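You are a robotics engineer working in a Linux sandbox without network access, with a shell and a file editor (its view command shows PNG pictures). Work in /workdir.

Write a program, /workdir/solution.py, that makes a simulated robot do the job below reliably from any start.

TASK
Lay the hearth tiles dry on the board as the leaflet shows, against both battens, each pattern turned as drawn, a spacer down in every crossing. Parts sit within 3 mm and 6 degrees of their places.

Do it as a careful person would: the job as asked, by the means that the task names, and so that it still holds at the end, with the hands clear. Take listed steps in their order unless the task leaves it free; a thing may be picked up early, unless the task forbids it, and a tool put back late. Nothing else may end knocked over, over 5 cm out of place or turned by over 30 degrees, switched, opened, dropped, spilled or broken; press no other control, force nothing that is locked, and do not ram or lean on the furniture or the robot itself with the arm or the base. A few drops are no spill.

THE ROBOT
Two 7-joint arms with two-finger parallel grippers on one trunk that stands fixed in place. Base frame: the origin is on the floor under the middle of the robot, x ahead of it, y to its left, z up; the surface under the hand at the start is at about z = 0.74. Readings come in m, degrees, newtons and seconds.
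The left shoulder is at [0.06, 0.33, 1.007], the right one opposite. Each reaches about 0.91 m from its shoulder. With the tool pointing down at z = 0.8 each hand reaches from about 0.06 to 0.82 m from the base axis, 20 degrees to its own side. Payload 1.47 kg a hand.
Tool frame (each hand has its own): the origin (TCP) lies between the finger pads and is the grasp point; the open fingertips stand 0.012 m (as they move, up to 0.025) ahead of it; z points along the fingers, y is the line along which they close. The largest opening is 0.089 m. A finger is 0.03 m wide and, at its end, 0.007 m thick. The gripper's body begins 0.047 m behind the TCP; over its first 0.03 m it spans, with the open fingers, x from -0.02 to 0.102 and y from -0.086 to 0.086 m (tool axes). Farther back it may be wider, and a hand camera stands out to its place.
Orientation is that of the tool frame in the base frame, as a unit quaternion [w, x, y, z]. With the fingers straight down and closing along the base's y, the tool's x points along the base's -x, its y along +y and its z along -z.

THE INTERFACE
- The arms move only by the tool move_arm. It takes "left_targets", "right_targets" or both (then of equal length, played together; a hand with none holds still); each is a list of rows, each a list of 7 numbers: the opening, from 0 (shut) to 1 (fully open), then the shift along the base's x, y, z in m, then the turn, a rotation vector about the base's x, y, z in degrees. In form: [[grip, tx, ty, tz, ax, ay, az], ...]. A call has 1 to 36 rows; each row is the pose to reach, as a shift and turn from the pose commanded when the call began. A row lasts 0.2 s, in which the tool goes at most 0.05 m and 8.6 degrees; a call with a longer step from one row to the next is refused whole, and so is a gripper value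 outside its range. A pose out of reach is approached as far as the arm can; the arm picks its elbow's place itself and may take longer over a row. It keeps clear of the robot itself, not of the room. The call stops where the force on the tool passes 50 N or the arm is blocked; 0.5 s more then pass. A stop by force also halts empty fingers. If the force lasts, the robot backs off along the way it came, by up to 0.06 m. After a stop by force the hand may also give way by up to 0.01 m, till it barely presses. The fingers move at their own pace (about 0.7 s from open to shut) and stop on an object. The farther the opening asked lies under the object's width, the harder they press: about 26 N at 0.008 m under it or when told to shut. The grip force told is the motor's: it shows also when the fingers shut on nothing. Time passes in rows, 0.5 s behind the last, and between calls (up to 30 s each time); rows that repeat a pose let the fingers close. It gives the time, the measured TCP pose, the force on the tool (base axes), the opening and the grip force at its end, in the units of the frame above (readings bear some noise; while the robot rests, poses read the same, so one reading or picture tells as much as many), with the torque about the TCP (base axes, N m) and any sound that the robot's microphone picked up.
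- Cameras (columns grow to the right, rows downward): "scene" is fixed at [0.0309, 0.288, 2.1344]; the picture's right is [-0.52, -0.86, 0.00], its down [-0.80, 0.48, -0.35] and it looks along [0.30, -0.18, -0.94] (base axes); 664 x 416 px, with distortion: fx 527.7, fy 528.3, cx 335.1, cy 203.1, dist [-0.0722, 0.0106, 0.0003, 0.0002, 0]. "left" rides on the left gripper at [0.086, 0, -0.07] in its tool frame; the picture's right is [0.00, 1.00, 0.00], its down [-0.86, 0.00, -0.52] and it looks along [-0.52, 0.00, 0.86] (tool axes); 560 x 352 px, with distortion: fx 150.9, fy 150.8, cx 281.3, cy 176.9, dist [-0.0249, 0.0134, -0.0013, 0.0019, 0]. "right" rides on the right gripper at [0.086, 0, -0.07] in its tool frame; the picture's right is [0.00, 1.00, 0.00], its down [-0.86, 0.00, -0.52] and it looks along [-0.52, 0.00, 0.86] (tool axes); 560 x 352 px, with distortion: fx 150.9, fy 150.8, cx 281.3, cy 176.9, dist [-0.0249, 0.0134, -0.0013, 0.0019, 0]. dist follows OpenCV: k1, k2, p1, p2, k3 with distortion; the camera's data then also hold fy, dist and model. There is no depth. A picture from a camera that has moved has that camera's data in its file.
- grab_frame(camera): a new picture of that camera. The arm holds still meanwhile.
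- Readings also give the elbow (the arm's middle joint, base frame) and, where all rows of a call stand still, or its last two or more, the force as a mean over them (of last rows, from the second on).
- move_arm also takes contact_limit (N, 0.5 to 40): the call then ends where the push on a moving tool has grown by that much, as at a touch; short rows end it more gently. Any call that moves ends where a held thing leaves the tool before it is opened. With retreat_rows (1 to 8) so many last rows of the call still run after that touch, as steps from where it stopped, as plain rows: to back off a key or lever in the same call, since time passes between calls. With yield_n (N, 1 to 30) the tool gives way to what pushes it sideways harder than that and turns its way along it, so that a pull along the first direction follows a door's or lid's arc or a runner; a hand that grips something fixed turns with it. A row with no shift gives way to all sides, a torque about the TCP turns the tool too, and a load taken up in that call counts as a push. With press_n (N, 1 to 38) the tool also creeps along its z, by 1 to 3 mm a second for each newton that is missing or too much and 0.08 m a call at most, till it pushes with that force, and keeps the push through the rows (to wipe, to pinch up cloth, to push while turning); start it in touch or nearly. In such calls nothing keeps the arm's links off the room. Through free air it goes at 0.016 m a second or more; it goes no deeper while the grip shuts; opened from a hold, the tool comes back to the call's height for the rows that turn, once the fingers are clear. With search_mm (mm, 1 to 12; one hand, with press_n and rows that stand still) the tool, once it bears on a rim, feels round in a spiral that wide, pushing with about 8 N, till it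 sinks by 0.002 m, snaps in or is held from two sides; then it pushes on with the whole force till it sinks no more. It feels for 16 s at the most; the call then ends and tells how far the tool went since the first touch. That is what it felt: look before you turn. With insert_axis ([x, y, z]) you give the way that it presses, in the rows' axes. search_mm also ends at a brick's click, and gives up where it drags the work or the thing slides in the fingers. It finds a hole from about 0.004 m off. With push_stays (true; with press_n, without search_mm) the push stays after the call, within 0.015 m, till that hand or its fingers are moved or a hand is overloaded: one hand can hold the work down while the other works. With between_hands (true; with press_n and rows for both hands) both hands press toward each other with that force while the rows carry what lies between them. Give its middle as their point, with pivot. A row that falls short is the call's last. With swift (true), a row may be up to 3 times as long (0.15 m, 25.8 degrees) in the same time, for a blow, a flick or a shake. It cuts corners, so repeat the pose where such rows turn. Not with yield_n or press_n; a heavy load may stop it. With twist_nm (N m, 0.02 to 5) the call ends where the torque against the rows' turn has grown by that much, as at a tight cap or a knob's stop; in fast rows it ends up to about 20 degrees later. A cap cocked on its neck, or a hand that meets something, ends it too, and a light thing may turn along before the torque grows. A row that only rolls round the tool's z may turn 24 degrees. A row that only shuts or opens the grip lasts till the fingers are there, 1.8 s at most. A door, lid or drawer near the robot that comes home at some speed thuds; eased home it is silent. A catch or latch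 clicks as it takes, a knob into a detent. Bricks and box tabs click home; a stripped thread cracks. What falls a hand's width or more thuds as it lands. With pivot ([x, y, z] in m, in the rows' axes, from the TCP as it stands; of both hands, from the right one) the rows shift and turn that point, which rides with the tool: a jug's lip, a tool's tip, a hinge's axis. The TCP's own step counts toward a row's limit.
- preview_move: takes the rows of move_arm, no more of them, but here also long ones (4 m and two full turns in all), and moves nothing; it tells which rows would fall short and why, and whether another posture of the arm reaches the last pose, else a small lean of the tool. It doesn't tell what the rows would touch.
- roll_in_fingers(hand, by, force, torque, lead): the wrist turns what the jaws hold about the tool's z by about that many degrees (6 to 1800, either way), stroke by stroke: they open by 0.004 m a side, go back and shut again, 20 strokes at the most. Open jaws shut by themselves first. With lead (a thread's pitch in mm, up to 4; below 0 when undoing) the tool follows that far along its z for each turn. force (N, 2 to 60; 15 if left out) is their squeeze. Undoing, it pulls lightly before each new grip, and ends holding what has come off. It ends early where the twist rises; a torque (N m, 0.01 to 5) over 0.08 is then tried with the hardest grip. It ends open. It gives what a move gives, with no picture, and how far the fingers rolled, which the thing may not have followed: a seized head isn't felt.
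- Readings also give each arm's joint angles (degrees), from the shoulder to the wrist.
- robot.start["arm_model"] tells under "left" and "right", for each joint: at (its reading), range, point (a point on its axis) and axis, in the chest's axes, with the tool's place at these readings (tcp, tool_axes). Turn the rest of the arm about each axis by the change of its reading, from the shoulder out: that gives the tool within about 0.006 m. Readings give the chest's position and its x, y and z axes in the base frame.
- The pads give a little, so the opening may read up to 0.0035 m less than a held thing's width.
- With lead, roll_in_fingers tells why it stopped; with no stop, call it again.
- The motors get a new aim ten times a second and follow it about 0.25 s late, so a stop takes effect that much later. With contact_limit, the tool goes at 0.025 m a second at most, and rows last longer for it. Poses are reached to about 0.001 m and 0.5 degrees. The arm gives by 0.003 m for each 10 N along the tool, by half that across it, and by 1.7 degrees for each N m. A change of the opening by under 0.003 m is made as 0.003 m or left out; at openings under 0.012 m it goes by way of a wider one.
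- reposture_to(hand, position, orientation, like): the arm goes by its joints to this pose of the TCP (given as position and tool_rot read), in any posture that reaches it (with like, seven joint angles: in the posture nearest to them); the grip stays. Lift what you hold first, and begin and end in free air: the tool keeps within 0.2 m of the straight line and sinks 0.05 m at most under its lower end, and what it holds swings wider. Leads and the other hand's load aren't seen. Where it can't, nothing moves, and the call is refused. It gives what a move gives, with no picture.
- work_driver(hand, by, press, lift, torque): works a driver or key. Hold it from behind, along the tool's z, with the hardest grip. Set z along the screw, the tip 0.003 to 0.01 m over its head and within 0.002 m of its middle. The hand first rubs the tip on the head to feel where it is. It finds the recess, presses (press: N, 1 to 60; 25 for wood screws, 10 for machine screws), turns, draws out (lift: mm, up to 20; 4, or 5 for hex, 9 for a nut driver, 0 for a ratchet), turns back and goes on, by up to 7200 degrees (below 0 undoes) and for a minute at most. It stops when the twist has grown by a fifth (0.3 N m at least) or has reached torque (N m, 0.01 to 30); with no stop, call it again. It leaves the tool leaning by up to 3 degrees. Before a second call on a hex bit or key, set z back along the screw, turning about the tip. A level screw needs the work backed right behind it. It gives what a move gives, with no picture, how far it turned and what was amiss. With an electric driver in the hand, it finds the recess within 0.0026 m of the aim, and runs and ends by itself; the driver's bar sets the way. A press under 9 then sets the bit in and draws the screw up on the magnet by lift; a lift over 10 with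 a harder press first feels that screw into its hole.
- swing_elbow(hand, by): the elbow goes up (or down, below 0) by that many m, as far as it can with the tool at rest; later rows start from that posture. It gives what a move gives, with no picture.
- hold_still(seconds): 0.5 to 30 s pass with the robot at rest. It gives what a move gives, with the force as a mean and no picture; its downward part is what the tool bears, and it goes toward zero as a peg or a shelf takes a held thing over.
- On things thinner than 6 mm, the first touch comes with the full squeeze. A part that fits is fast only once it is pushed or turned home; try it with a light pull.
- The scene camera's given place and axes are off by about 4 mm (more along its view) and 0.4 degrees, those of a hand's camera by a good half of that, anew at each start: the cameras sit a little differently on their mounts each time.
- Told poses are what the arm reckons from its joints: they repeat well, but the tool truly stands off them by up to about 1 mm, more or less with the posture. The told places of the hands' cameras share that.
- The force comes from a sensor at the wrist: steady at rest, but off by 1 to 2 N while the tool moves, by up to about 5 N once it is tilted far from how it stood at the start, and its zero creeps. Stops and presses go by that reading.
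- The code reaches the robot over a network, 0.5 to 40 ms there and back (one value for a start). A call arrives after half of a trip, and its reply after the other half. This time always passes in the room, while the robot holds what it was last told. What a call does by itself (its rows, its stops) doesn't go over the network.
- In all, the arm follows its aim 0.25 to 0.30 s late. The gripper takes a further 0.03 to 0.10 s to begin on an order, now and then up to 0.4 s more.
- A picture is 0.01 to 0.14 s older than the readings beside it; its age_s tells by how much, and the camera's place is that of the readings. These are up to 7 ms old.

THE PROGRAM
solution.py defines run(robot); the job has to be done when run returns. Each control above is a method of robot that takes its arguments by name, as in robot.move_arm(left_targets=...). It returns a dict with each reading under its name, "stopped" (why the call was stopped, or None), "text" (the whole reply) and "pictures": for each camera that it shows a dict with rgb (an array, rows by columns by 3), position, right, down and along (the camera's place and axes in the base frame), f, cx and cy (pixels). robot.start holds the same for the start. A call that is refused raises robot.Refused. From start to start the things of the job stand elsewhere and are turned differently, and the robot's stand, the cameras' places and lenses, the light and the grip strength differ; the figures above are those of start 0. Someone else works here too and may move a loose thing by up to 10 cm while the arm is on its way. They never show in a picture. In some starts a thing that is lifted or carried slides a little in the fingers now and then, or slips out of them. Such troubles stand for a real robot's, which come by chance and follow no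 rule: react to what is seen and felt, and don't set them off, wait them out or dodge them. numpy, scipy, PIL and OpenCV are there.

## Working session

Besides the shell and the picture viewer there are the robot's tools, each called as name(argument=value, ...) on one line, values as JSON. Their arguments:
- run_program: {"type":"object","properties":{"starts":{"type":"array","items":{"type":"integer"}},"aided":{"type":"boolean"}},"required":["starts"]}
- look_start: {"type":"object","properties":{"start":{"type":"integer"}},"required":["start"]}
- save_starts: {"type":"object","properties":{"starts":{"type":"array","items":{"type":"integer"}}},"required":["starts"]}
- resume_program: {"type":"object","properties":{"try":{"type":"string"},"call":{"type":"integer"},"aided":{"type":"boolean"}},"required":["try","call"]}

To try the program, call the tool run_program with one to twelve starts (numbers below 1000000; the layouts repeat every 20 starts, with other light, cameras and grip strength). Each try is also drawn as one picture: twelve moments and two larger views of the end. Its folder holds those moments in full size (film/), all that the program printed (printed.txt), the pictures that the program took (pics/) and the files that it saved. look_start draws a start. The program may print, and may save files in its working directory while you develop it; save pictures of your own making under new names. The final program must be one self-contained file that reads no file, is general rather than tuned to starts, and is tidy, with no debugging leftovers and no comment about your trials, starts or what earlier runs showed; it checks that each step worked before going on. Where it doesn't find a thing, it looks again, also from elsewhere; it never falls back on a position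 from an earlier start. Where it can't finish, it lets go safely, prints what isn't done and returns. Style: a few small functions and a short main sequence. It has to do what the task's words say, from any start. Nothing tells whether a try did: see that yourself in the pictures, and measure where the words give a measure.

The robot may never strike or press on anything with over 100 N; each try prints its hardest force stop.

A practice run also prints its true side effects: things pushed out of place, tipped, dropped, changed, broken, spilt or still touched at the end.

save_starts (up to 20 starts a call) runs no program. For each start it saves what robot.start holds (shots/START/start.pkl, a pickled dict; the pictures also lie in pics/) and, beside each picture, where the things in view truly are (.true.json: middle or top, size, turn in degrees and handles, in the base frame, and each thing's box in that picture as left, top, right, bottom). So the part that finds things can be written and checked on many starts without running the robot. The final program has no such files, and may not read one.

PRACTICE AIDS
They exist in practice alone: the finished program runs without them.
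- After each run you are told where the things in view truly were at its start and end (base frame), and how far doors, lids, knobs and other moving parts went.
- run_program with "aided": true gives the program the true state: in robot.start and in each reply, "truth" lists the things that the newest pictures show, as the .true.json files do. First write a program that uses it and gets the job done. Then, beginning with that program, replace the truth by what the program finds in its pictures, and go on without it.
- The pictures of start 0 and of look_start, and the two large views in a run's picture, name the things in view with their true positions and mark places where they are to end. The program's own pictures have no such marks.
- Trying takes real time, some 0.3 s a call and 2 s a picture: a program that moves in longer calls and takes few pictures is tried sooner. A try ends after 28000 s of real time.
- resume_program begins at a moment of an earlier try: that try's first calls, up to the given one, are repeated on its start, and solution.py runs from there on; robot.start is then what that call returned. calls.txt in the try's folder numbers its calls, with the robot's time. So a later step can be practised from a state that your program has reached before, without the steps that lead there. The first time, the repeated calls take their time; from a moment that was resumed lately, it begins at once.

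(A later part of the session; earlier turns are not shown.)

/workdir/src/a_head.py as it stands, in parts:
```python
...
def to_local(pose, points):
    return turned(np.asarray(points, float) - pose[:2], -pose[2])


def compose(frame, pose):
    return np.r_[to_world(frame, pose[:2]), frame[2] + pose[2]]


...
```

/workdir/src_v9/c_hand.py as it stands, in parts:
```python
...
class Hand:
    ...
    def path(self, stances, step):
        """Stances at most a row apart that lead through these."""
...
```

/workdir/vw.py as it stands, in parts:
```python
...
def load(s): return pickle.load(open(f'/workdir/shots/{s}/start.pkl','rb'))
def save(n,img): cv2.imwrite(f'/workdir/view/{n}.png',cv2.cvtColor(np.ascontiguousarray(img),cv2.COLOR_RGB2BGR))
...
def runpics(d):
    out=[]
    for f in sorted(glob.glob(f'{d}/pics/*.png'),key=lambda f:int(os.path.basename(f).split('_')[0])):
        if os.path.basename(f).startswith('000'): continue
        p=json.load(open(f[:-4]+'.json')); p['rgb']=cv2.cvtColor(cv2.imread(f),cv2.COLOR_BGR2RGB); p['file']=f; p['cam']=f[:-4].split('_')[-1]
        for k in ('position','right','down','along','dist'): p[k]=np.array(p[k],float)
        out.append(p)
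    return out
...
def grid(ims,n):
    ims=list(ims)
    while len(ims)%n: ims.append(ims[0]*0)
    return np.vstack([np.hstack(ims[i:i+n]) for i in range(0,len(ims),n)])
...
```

View /workdir/view/x.png

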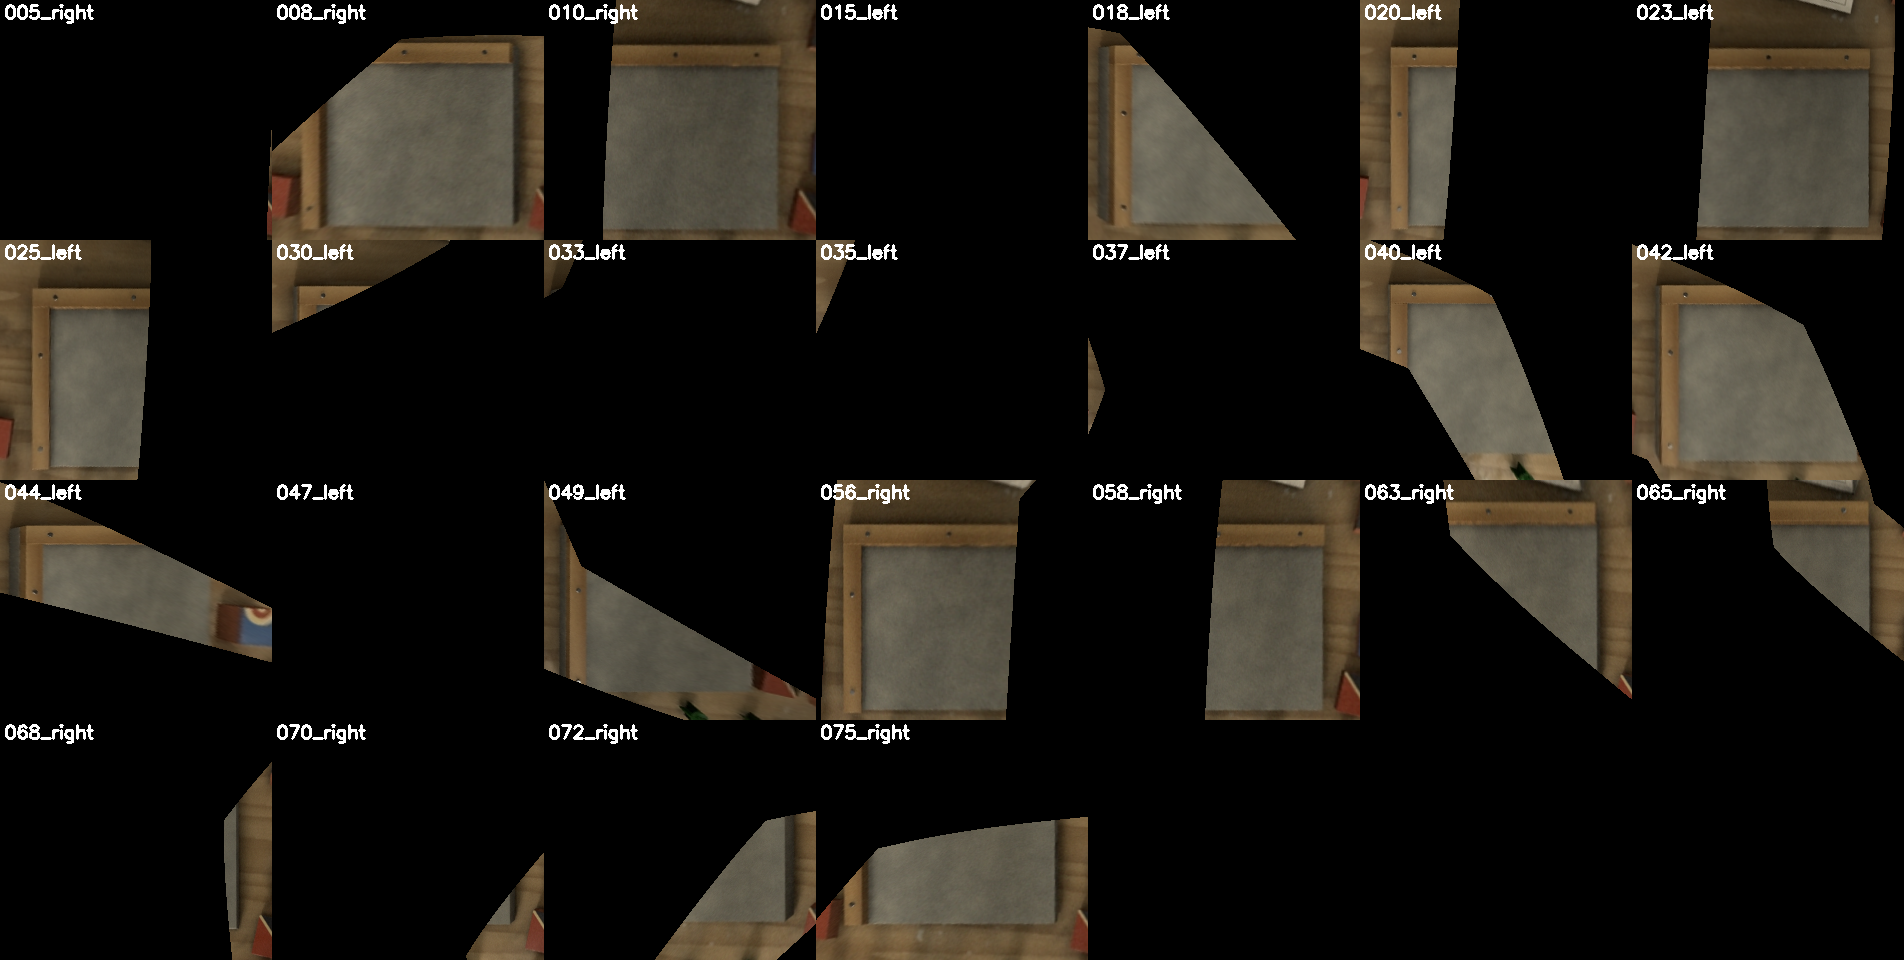

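```bash
cd /workdir && grep -n "def regroup" -A28 solution.py; grep -n "def survey" -A32 solution.py; grep -n "def lay_tile" -A45 solution.py; grep -n "def set_spacer" -A50 solution.py; cat runs/075_start121/pics/005_*.json; cat vw.py | head -40
```

```text
1556:def regroup(site):
1557-    """Free the hand, and look over the table unless it is known about where the part is."""
1558-    free_hand(site)
1559-    if not site.lost and not site.landed:
1560-        site.survey()
1561-
1562-
1563-def get_ready(site):
1564-    for hand in site.hands:
1565-        hand.unfold()
1566-    persist(site.survey, 3)
1567-    for hand in site.hands[::-1]:
1568-        persist(lambda: site.gauge_height(hand), 3)
1569-        persist(lambda: site.gauge_camera(hand), 3, site.survey)
1570-    persist(site.survey, 3)
1571-    site.spots = [part.pose[:2] for part in site.loose]
1572-
1573-
1574-def unlaid(site):
1575-    return [(kind, place) for kind, place in leaflet() if not any((part.pose == place).all() for part in site.laid)]
1576-
1577-
1578-def lay(site, kind, place):
1579-    step = set_spacer if kind == 'spacer' else lay_tile
1580-    persist(lambda: step(site, kind, place), 10, lambda: regroup(site))
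1581-
1582-
1583-def lay_all(site):
1584-    for kind, place in leaflet():
969:    def survey(self):
970-        """Sweep the table with both hands for the board, the loose parts and what stands tall."""
971-        xs = [490] if self.board is None else to_world(self.board, BOARD_MIDDLE)[0] + np.array([-140, 30])
972-        spots = [*((x, 330, 90) for x in xs), (xs[-1], 380, 180), *((x, 70, 90) for x in xs[::-1])]
973-        views = [self.look(hand, np.array([x, y * hand.side]), yaw * hand.side, 1030)
974-                 for hand in sorted(self.hands, key=lambda hand: hand is not self.hand) for x, y, yaw in spots]
975-        self.find_board(views)
976-        plan = Plan(views, *FIELD, TABLE + 11)
977-        free = self.map_table(plan) & (np.linalg.norm(plan.xy - to_world(self.board, BOARD_MIDDLE), axis=-1) < 580)
978-        parts = [part for part in find_parts(plan, KINDS, 10, 0.25)
979-                 if free[tuple(np.round((part.pose[:2] - FIELD[0]) / plan.step).astype(int))]]
980-        parts.sort(key=self.letdowns)
981-        missing = Counter(kind for kind, _ in leaflet()) - Counter(part.kind for part in self.laid)
982-        self.loose = [part for kind in missing for part in [p for p in parts if p.kind == kind][:missing[kind]]]
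983-
984-
985-def measure(view, kind, pose, base, shift, turn):
986-    """The exact pose of a part that stands on base near that pose, and the support for it."""
987-    top = base + KINDS[kind].height
988-    half, foot = KNOB if kind == 'spacer' else KINDS[kind].half, top if kind in ('spacer', 'strip') else base
989-    for reach in ((shift, turn), (1.5, 2)):
990-        pose, agreed = fit(view, box_outline(half, pose, foot, top, view.eye), pose, *reach)
991-    return pose, agreed
992-
993-
994-def locate(site, view, part):
995-    """A part on the board as a view shows it, if it lies near its pose and is turned much like it."""
996-    world, shape = compose(site.board, part.pose), KINDS[part.kind]
997-    if part.kind == 'strip':
998-        pose = measure(view, 'strip', world, SLAB, (15, 6), 8)[0]
999-        face = to_world(pose, mesh(*(np.arange(3 - half, half - 2, 2) for half in shape.half)))
1000-        tones, seen = view.sample(view.tones, at_height(face, SLAB + shape.height))
1001-        found = [pose] if np.mean(seen & (tones[..., 2] < -0.4)) > 0.85 else []
1405:def lay_tile(site, kind, place):
1406-    """Put a tile or strip down near its place and push it home, toward one batten, then the other."""
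1407-    if not site.landed:
1408-        set_down(site, pick(site, kind, place))
1409-    axes = (0, 1)
1410-    for leeway in (1.4, 1.7, 2.0, 2.4):
1411-        for axis in axes:
1412-            push(site, place, axis)
1413-        part = see_landed(site, site.hand)
1414-        shift, turn = misplaced(part, place)
1415-        if turn < 3.5 and np.linalg.norm(shift) < leeway:
1416-            site.laid.append(part._replace(pose=place))
1417-            site.landed = None
1418-            return
1419-        axes = (0, 1) if turn >= 3.5 or kind == 'strip' else ()
1420-        if not axes:
1421-            slide_on_board(site, part, shift)
1422-    raise Trouble(f'the {kind} part does not go home')
1423-
1424-
1425-def find_crossing(site, hand, place, yaw):
1426-    """The pose of the crossing of the joints at a spacer's place."""
1427-    view = site.look_at_work(hand, place[:2], yaw, height=900)
1428-    world = compose(site.board, place)
1429-    plan = Plan([view], world[:2] - 36, world[:2] + 36, SLAB + 11, 0.3)
1430-    plan.tones = detail(plan.tones, plan.step)
1431-    for _, crossing in plan.matches(lambda points: draw_crossing(points, plan.step), 30, world[2:], 3, 0.6):
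1432-        if np.linalg.norm(crossing[:2] - world[:2]) < 5:
1433-            return crossing
1434-    return None
1435-
1436-
1437-def insert(site, grip):
1438-    """Try the spacer in the hand at and around its crossing, and let go of it if it sinks in."""
1439-    hand = site.hand
1440-    carry(site, grip, raised(put_stance(site, grip), 35))
1441-    crossing = find_crossing(site, hand, grip.lands, hand.stance[3])
1442-    if crossing is None:
1443-        return False
1444-    seat = grip_stance(grip, Part('spacer', crossing, SEAT))
1445-    carry(site, grip, raised(seat, 18))
1446-    for shift in PECKS:
1447-        put = seat + np.r_[turned(shift, seat[3]), 0, 0, 0, 0]
1448-        hand.move(np.r_[hand.stance[:2], put[2] + 15, put[3:]], raised(put, 13), step=5)
1449-        height = hand.touch(put, 3)
1450-        if not hand.holds or height < -3:
1476:def set_spacer(site, kind, place):
1477-    """Put a spacer into its crossing, see that it stands there, and feel that it is right down."""
1478-    if not site.landed:
1479-        if not insert(site, pick(site, kind, place)):
1480-            free_hand(site)
1481-            open_crossing(site, place)
1482-            raise Trouble('the spacer does not go into its crossing')
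1483-        site.landed = Part(kind, place, SEAT)
1484-    hand = site.hand
1485-    yaw = hand.stance[3]
1486-    part = see_landed(site, hand, yaw)
1487-    knob = min((tips_at(to_world(site.board, part.pose[:2]), SEAT + 26, yaw, lean, 0) for lean in LEANS),
1488-               key=lambda knob: site.cost(hand, knob))
1489-    site.travel(hand, raised(knob, 15), 0)
1490-    height = hand.touch(knob, 4)
1491-    site.landed = None
1492-    if abs(height) > 2.5 or np.linalg.norm(misplaced(part, place)[0]) > 4:
1493-        site.lost = site.in_base(part)
1494-        raise Trouble('the spacer is not down in its crossing')
1495-    site.laid.append(part._replace(pose=place))
1496-
1497-
1498-def close_up(site, strip):
1499-    """Push a laid strip up to the tiles again if it shows any gap."""
1500-    site.landed = look_at_part(site, handiest(site, strip), strip)
1501-    try:
1502-        if site.landed and misplaced(site.landed, strip.pose)[0][1] > 0:
1503-            push(site, strip.pose, 1)
1504-    finally:
1505-        site.landed = None
1506-
1507-
1508-def true_up(site, part):
1509-    """Look at a laid part, and slide it back if two views show it shifted; tells whether it lies as it should."""
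1510-    if part.kind == 'strip':
1511-        close_up(site, part)
1512-    hand, drawn = handiest(site, part), part.pose - np.r_[SLACK * np.trunc(part.pose[:2] / PITCH), 0]
1513-    for leeway, again in ((1.9, False), (1.6, True), (2.2, False), (1.9, True), (2.8, False)):
1514-        seen = look_at_part(site, hand, part, hand.stance[3] + 90 if again else None)
1515-        if seen is None:
1516-            return False
1517-        shift, turn = misplaced(seen, drawn)
1518-        if part.kind == 'spacer':
1519-            return np.linalg.norm(shift) < 4
1520-        if np.linalg.norm(shift) < leeway:
1521-            return turn < 6
1522-        if again:
1523-            slide_on_board(site, seen, shift)
1524-    return False
1525-
1526-
{"position": [0.4904, -0.3301, 1.0301], "right": [1.0, 0.0034, -0.0066], "down": [0.0063, -0.8562, 0.5165], "along": [-0.0039, -0.5166, -0.8562], "f": 150.9, "cx": 281.3, "cy": 176.9, "fy": 150.8, "dist": [-0.0249, 0.0134, -0.0013, 0.0019, 0], "model": "radial", "age_s": 0.031}import pickle, cv2, numpy as np, sys
def load(s): return pickle.load(open(f'/workdir/shots/{s}/start.pkl','rb'))
def save(n,img): cv2.imwrite(f'/workdir/view/{n}.png',cv2.cvtColor(np.ascontiguousarray(img),cv2.COLOR_RGB2BGR))
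import json
def truth(s):
    th={}
    for c in ['scene','left','right']:
        for t in json.load(open(f'/workdir/shots/{s}/pics/000_{c}.true.json'))['things']:
            th[(t['name'],tuple(t['centre']))]=t
    return list(th.values())
import glob, os
def runpics(d):
    out=[]
    for f in sorted(glob.glob(f'{d}/pics/*.png'),key=lambda f:int(os.path.basename(f).split('_')[0])):
        if os.path.basename(f).startswith('000'): continue
        p=json.load(open(f[:-4]+'.json')); p['rgb']=cv2.cvtColor(cv2.imread(f),cv2.COLOR_BGR2RGB); p['file']=f; p['cam']=f[:-4].split('_')[-1]
        for k in ('position','right','down','along','dist'): p[k]=np.array(p[k],float)
        out.append(p)
    return out
def dataset(s):
    d=[x for x in sorted(glob.glob(f'/workdir/runs/*_start{s}')) if os.path.exists(x+'/log.json')][0]
    L=json.load(open(d+'/log.json')); P=runpics(d)
    for p,(h,l) in zip(P,L['log']): p['label']=l
    return P,L['truth']
def grid(ims,n):
    ims=list(ims)
    while len(ims)%n: ims.append(ims[0]*0)
    return np.vstack([np.hstack(ims[i:i+n]) for i in range(0,len(ims),n)])
def records(run):
    d=glob.glob(f'/workdir/runs/{run:03d}_*') if isinstance(run,int) else [run]
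    R=[r for f in sorted(glob.glob(d[0]+'/records*.pkl')) for r in pickle.load(open(f,'rb'))]
    for r in R:
        if r['picture']['rgb'].ndim<3: r['picture']['rgb']=cv2.imdecode(r['picture']['rgb'],1)
    return R
def rview(r):
    import solution as S
    return S.View(r['picture'],r['mount'],r['rise'])
def up(im,k=2): return cv2.resize(im,None,fx=k,fy=k,interpolation=cv2.INTER_CUBIC)
def rec(run,s): return records(f'/workdir/runs/{run:03d}_start{s}')
def boardview(r,z=763.,step=0.4,lo=(-35,-220),hi=(250,35)):
```

```bash
cd /workdir && cat > t61.py <<'E'
import glob, json, os, numpy as np, t40, solution as S
ALL={}
t40.report=lambda T: ALL.update(T)
import t56,t57,t59
for s,(b,L) in ALL.items():
    if s not in (117,121,125): continue
    d=glob.glob(f'runs/07*_start{s}')[0]
    F=sorted((f for f in glob.glob(d+'/pics/*.json') if not os.path.basename(f).startswith('000')),key=lambda f:int(os.path.basename(f).split('_')[0]))
    B=S.compose(np.array(b,float),np.r_[-S.BOARD_MIDDLE,0]); out=[]
    for f in F:
        p=json.load(open(f)); e=1000*np.array(p['position']); q=S.to_local(B,e[:2])
        on=(abs(q-S.BOARD_MIDDLE)<S.BOARD_HALF+5).all()
        n=os.path.basename(f).split('_')[0]
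        out.append((n,'S' if e[2]>1020 else 'b' if on else 'o'))
    txt=''; last=None
    for n,c in out:
        if c!=last: txt+=f' {n}'
        txt+=c; last=c
    print(s,len(F),txt,'\n')
E
python t61.py
```

```text
117 173  005SSSSSS 023bb 030oooo 040b 043oooo 057bb 064ooooooooo 087SSSSSSSSSS 114ooooooo 140bbbb 163o 169bbbb 195o 201bbbb 223oo 236bbb 255o 262bbbb 283o 289bbbb 314o 320bbbb 341oo 349bbbb 373o 379bb 394o 401b 403oooooo 439b 441o 447bb 461o 467bb 482o 487bbbb 509o 514bbbb 538ooooooo 562bbbb 585oo 596bbb 611o 617bb 654o 661bb 675o 682bb 695oooo 711b 717o 724bb 737o 743b 749o 755bbbbbbbbbbbbbbbbbbbbbbbb 

121 161  005SSSSSS 023bb 030o 033b 035oooo 045b 047oo 054bb 062ooooooooo 085SSSSSSSSSS 112oo 128bbb 144oo 157bbb 178o 185bbbb 209o 215bbbb 239oo 254bbb 273o 279bbbb 303o 312bbbb 339o 346bbbbbbb 379o 385bb 424o 432bb 446o 452bb 466oo 479bbbbb 511o 517bbbb 541o 547bbbb 573oo 584bbb 601o 607bbbbb 691ooo 702bb 718o 724bb 777o 783bb 797o 803b 809o 816bb 828o 833b 839o 845bbbbbbbbbbbbbbbbbbbbbbbb 

125 148  005SSSSSS 023bb 030oooo 040b 043oooo 057bb 064o 066b 069oooo 078b 080oo 087SSSSSSSSSS 112o 118bbbb 145o 151bbbb 173oo 185bbb 201o 208bbbb 232o 238bbbb 264o 269bbbb 290o 296bbbb 319o 325bbbb 346o 352bb 365o 371bb 384o 391bb 405oo 419bbb 437o 442bbbb 465o 470bbbb 494o 501bbbb 521o 528bb 543o 550bb 562o 568bb 583o 588bbbb 613o 618bbbbbbbbbbbbbbbbbbbbbbbbbb 
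```

```bash
cd /workdir && cat > t62.py <<'E'
from vw import *
def sheet(d,ranges,name):
    ims=[]
    for p in runpics(d):
        n=int(os.path.basename(p['file']).split('_')[0])
        if any(a<=n<=b for a,b in ranges):
            im=cv2.resize(p['rgb'][20:300,130:430],None,fx=0.9,fy=0.9,interpolation=cv2.INTER_AREA).astype(float)
            im=(im*170/np.percentile(im,95)).clip(0,255).astype('u1').copy(); cv2.putText(im,str(n),(4,18),0,0.6,(255,255,0),2); ims.append(im)
    save(name,grid(ims,6))
sheet('runs/075_start121',[(346,445),(601,783)],'a')
sheet('runs/073_start117',[(394,447),(538,562),(611,661),(695,711)],'b')
E
python t62.py
```

```text
(no output)
```

View /workdir/view/a.png

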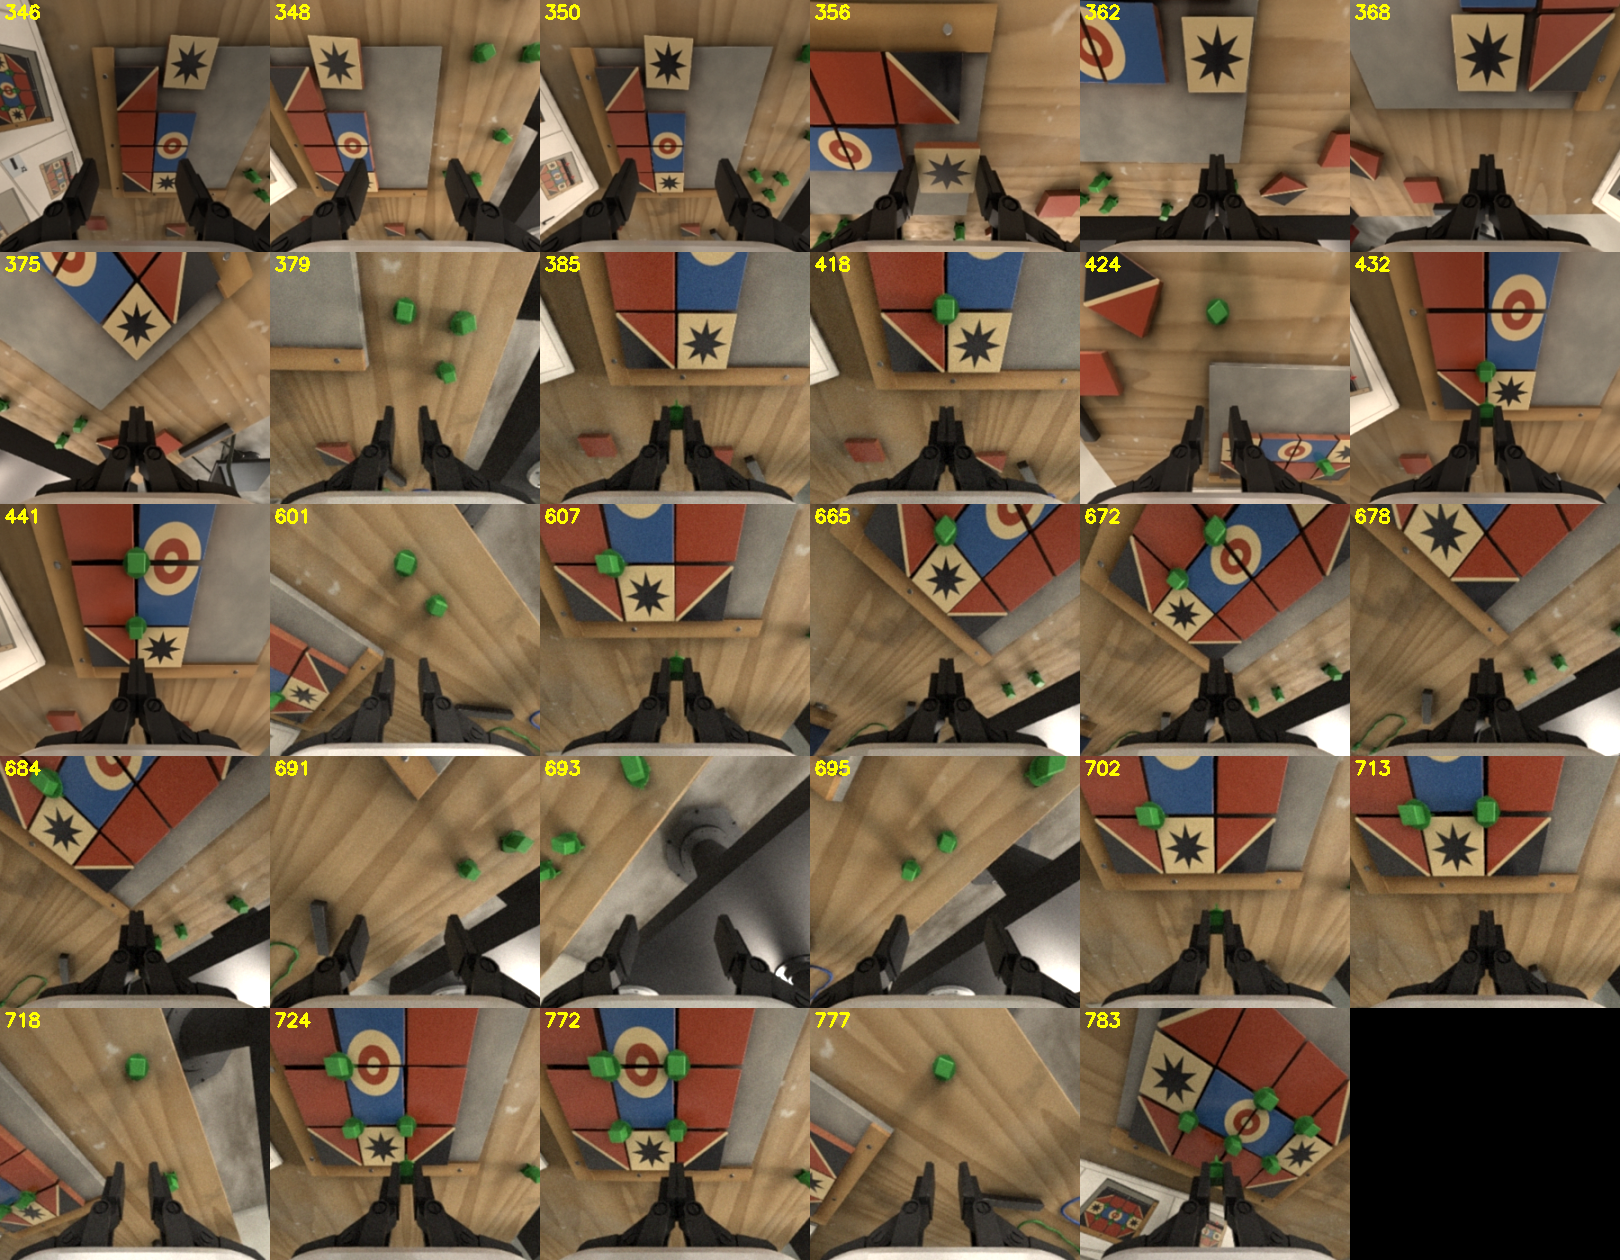

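View /workdir/view/b.png

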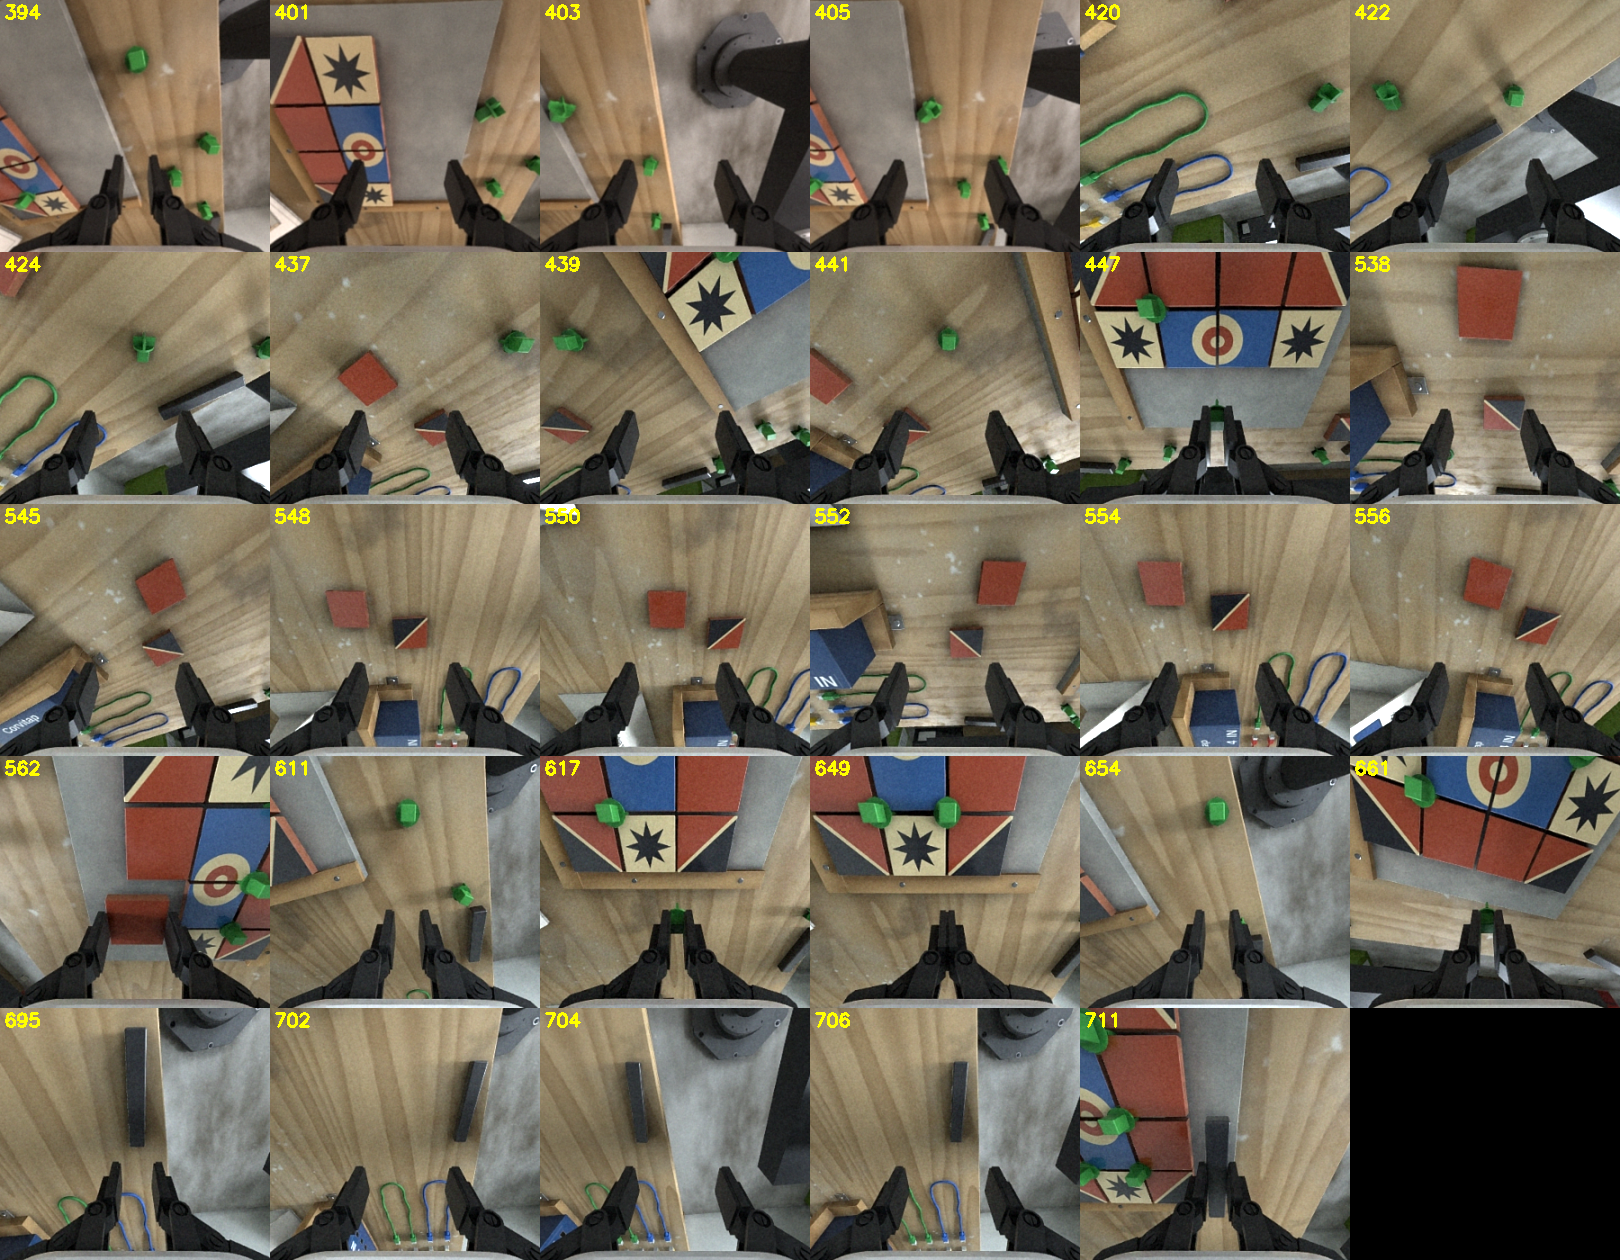

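```bash
cd /workdir && for d in runs/072_* runs/073_* runs/075_*; do cmp -s solution.py $d/solution.py || echo "differs $d"; done; python -m py_compile solution.py && python lint.py && echo ok
```

```text
ok
```

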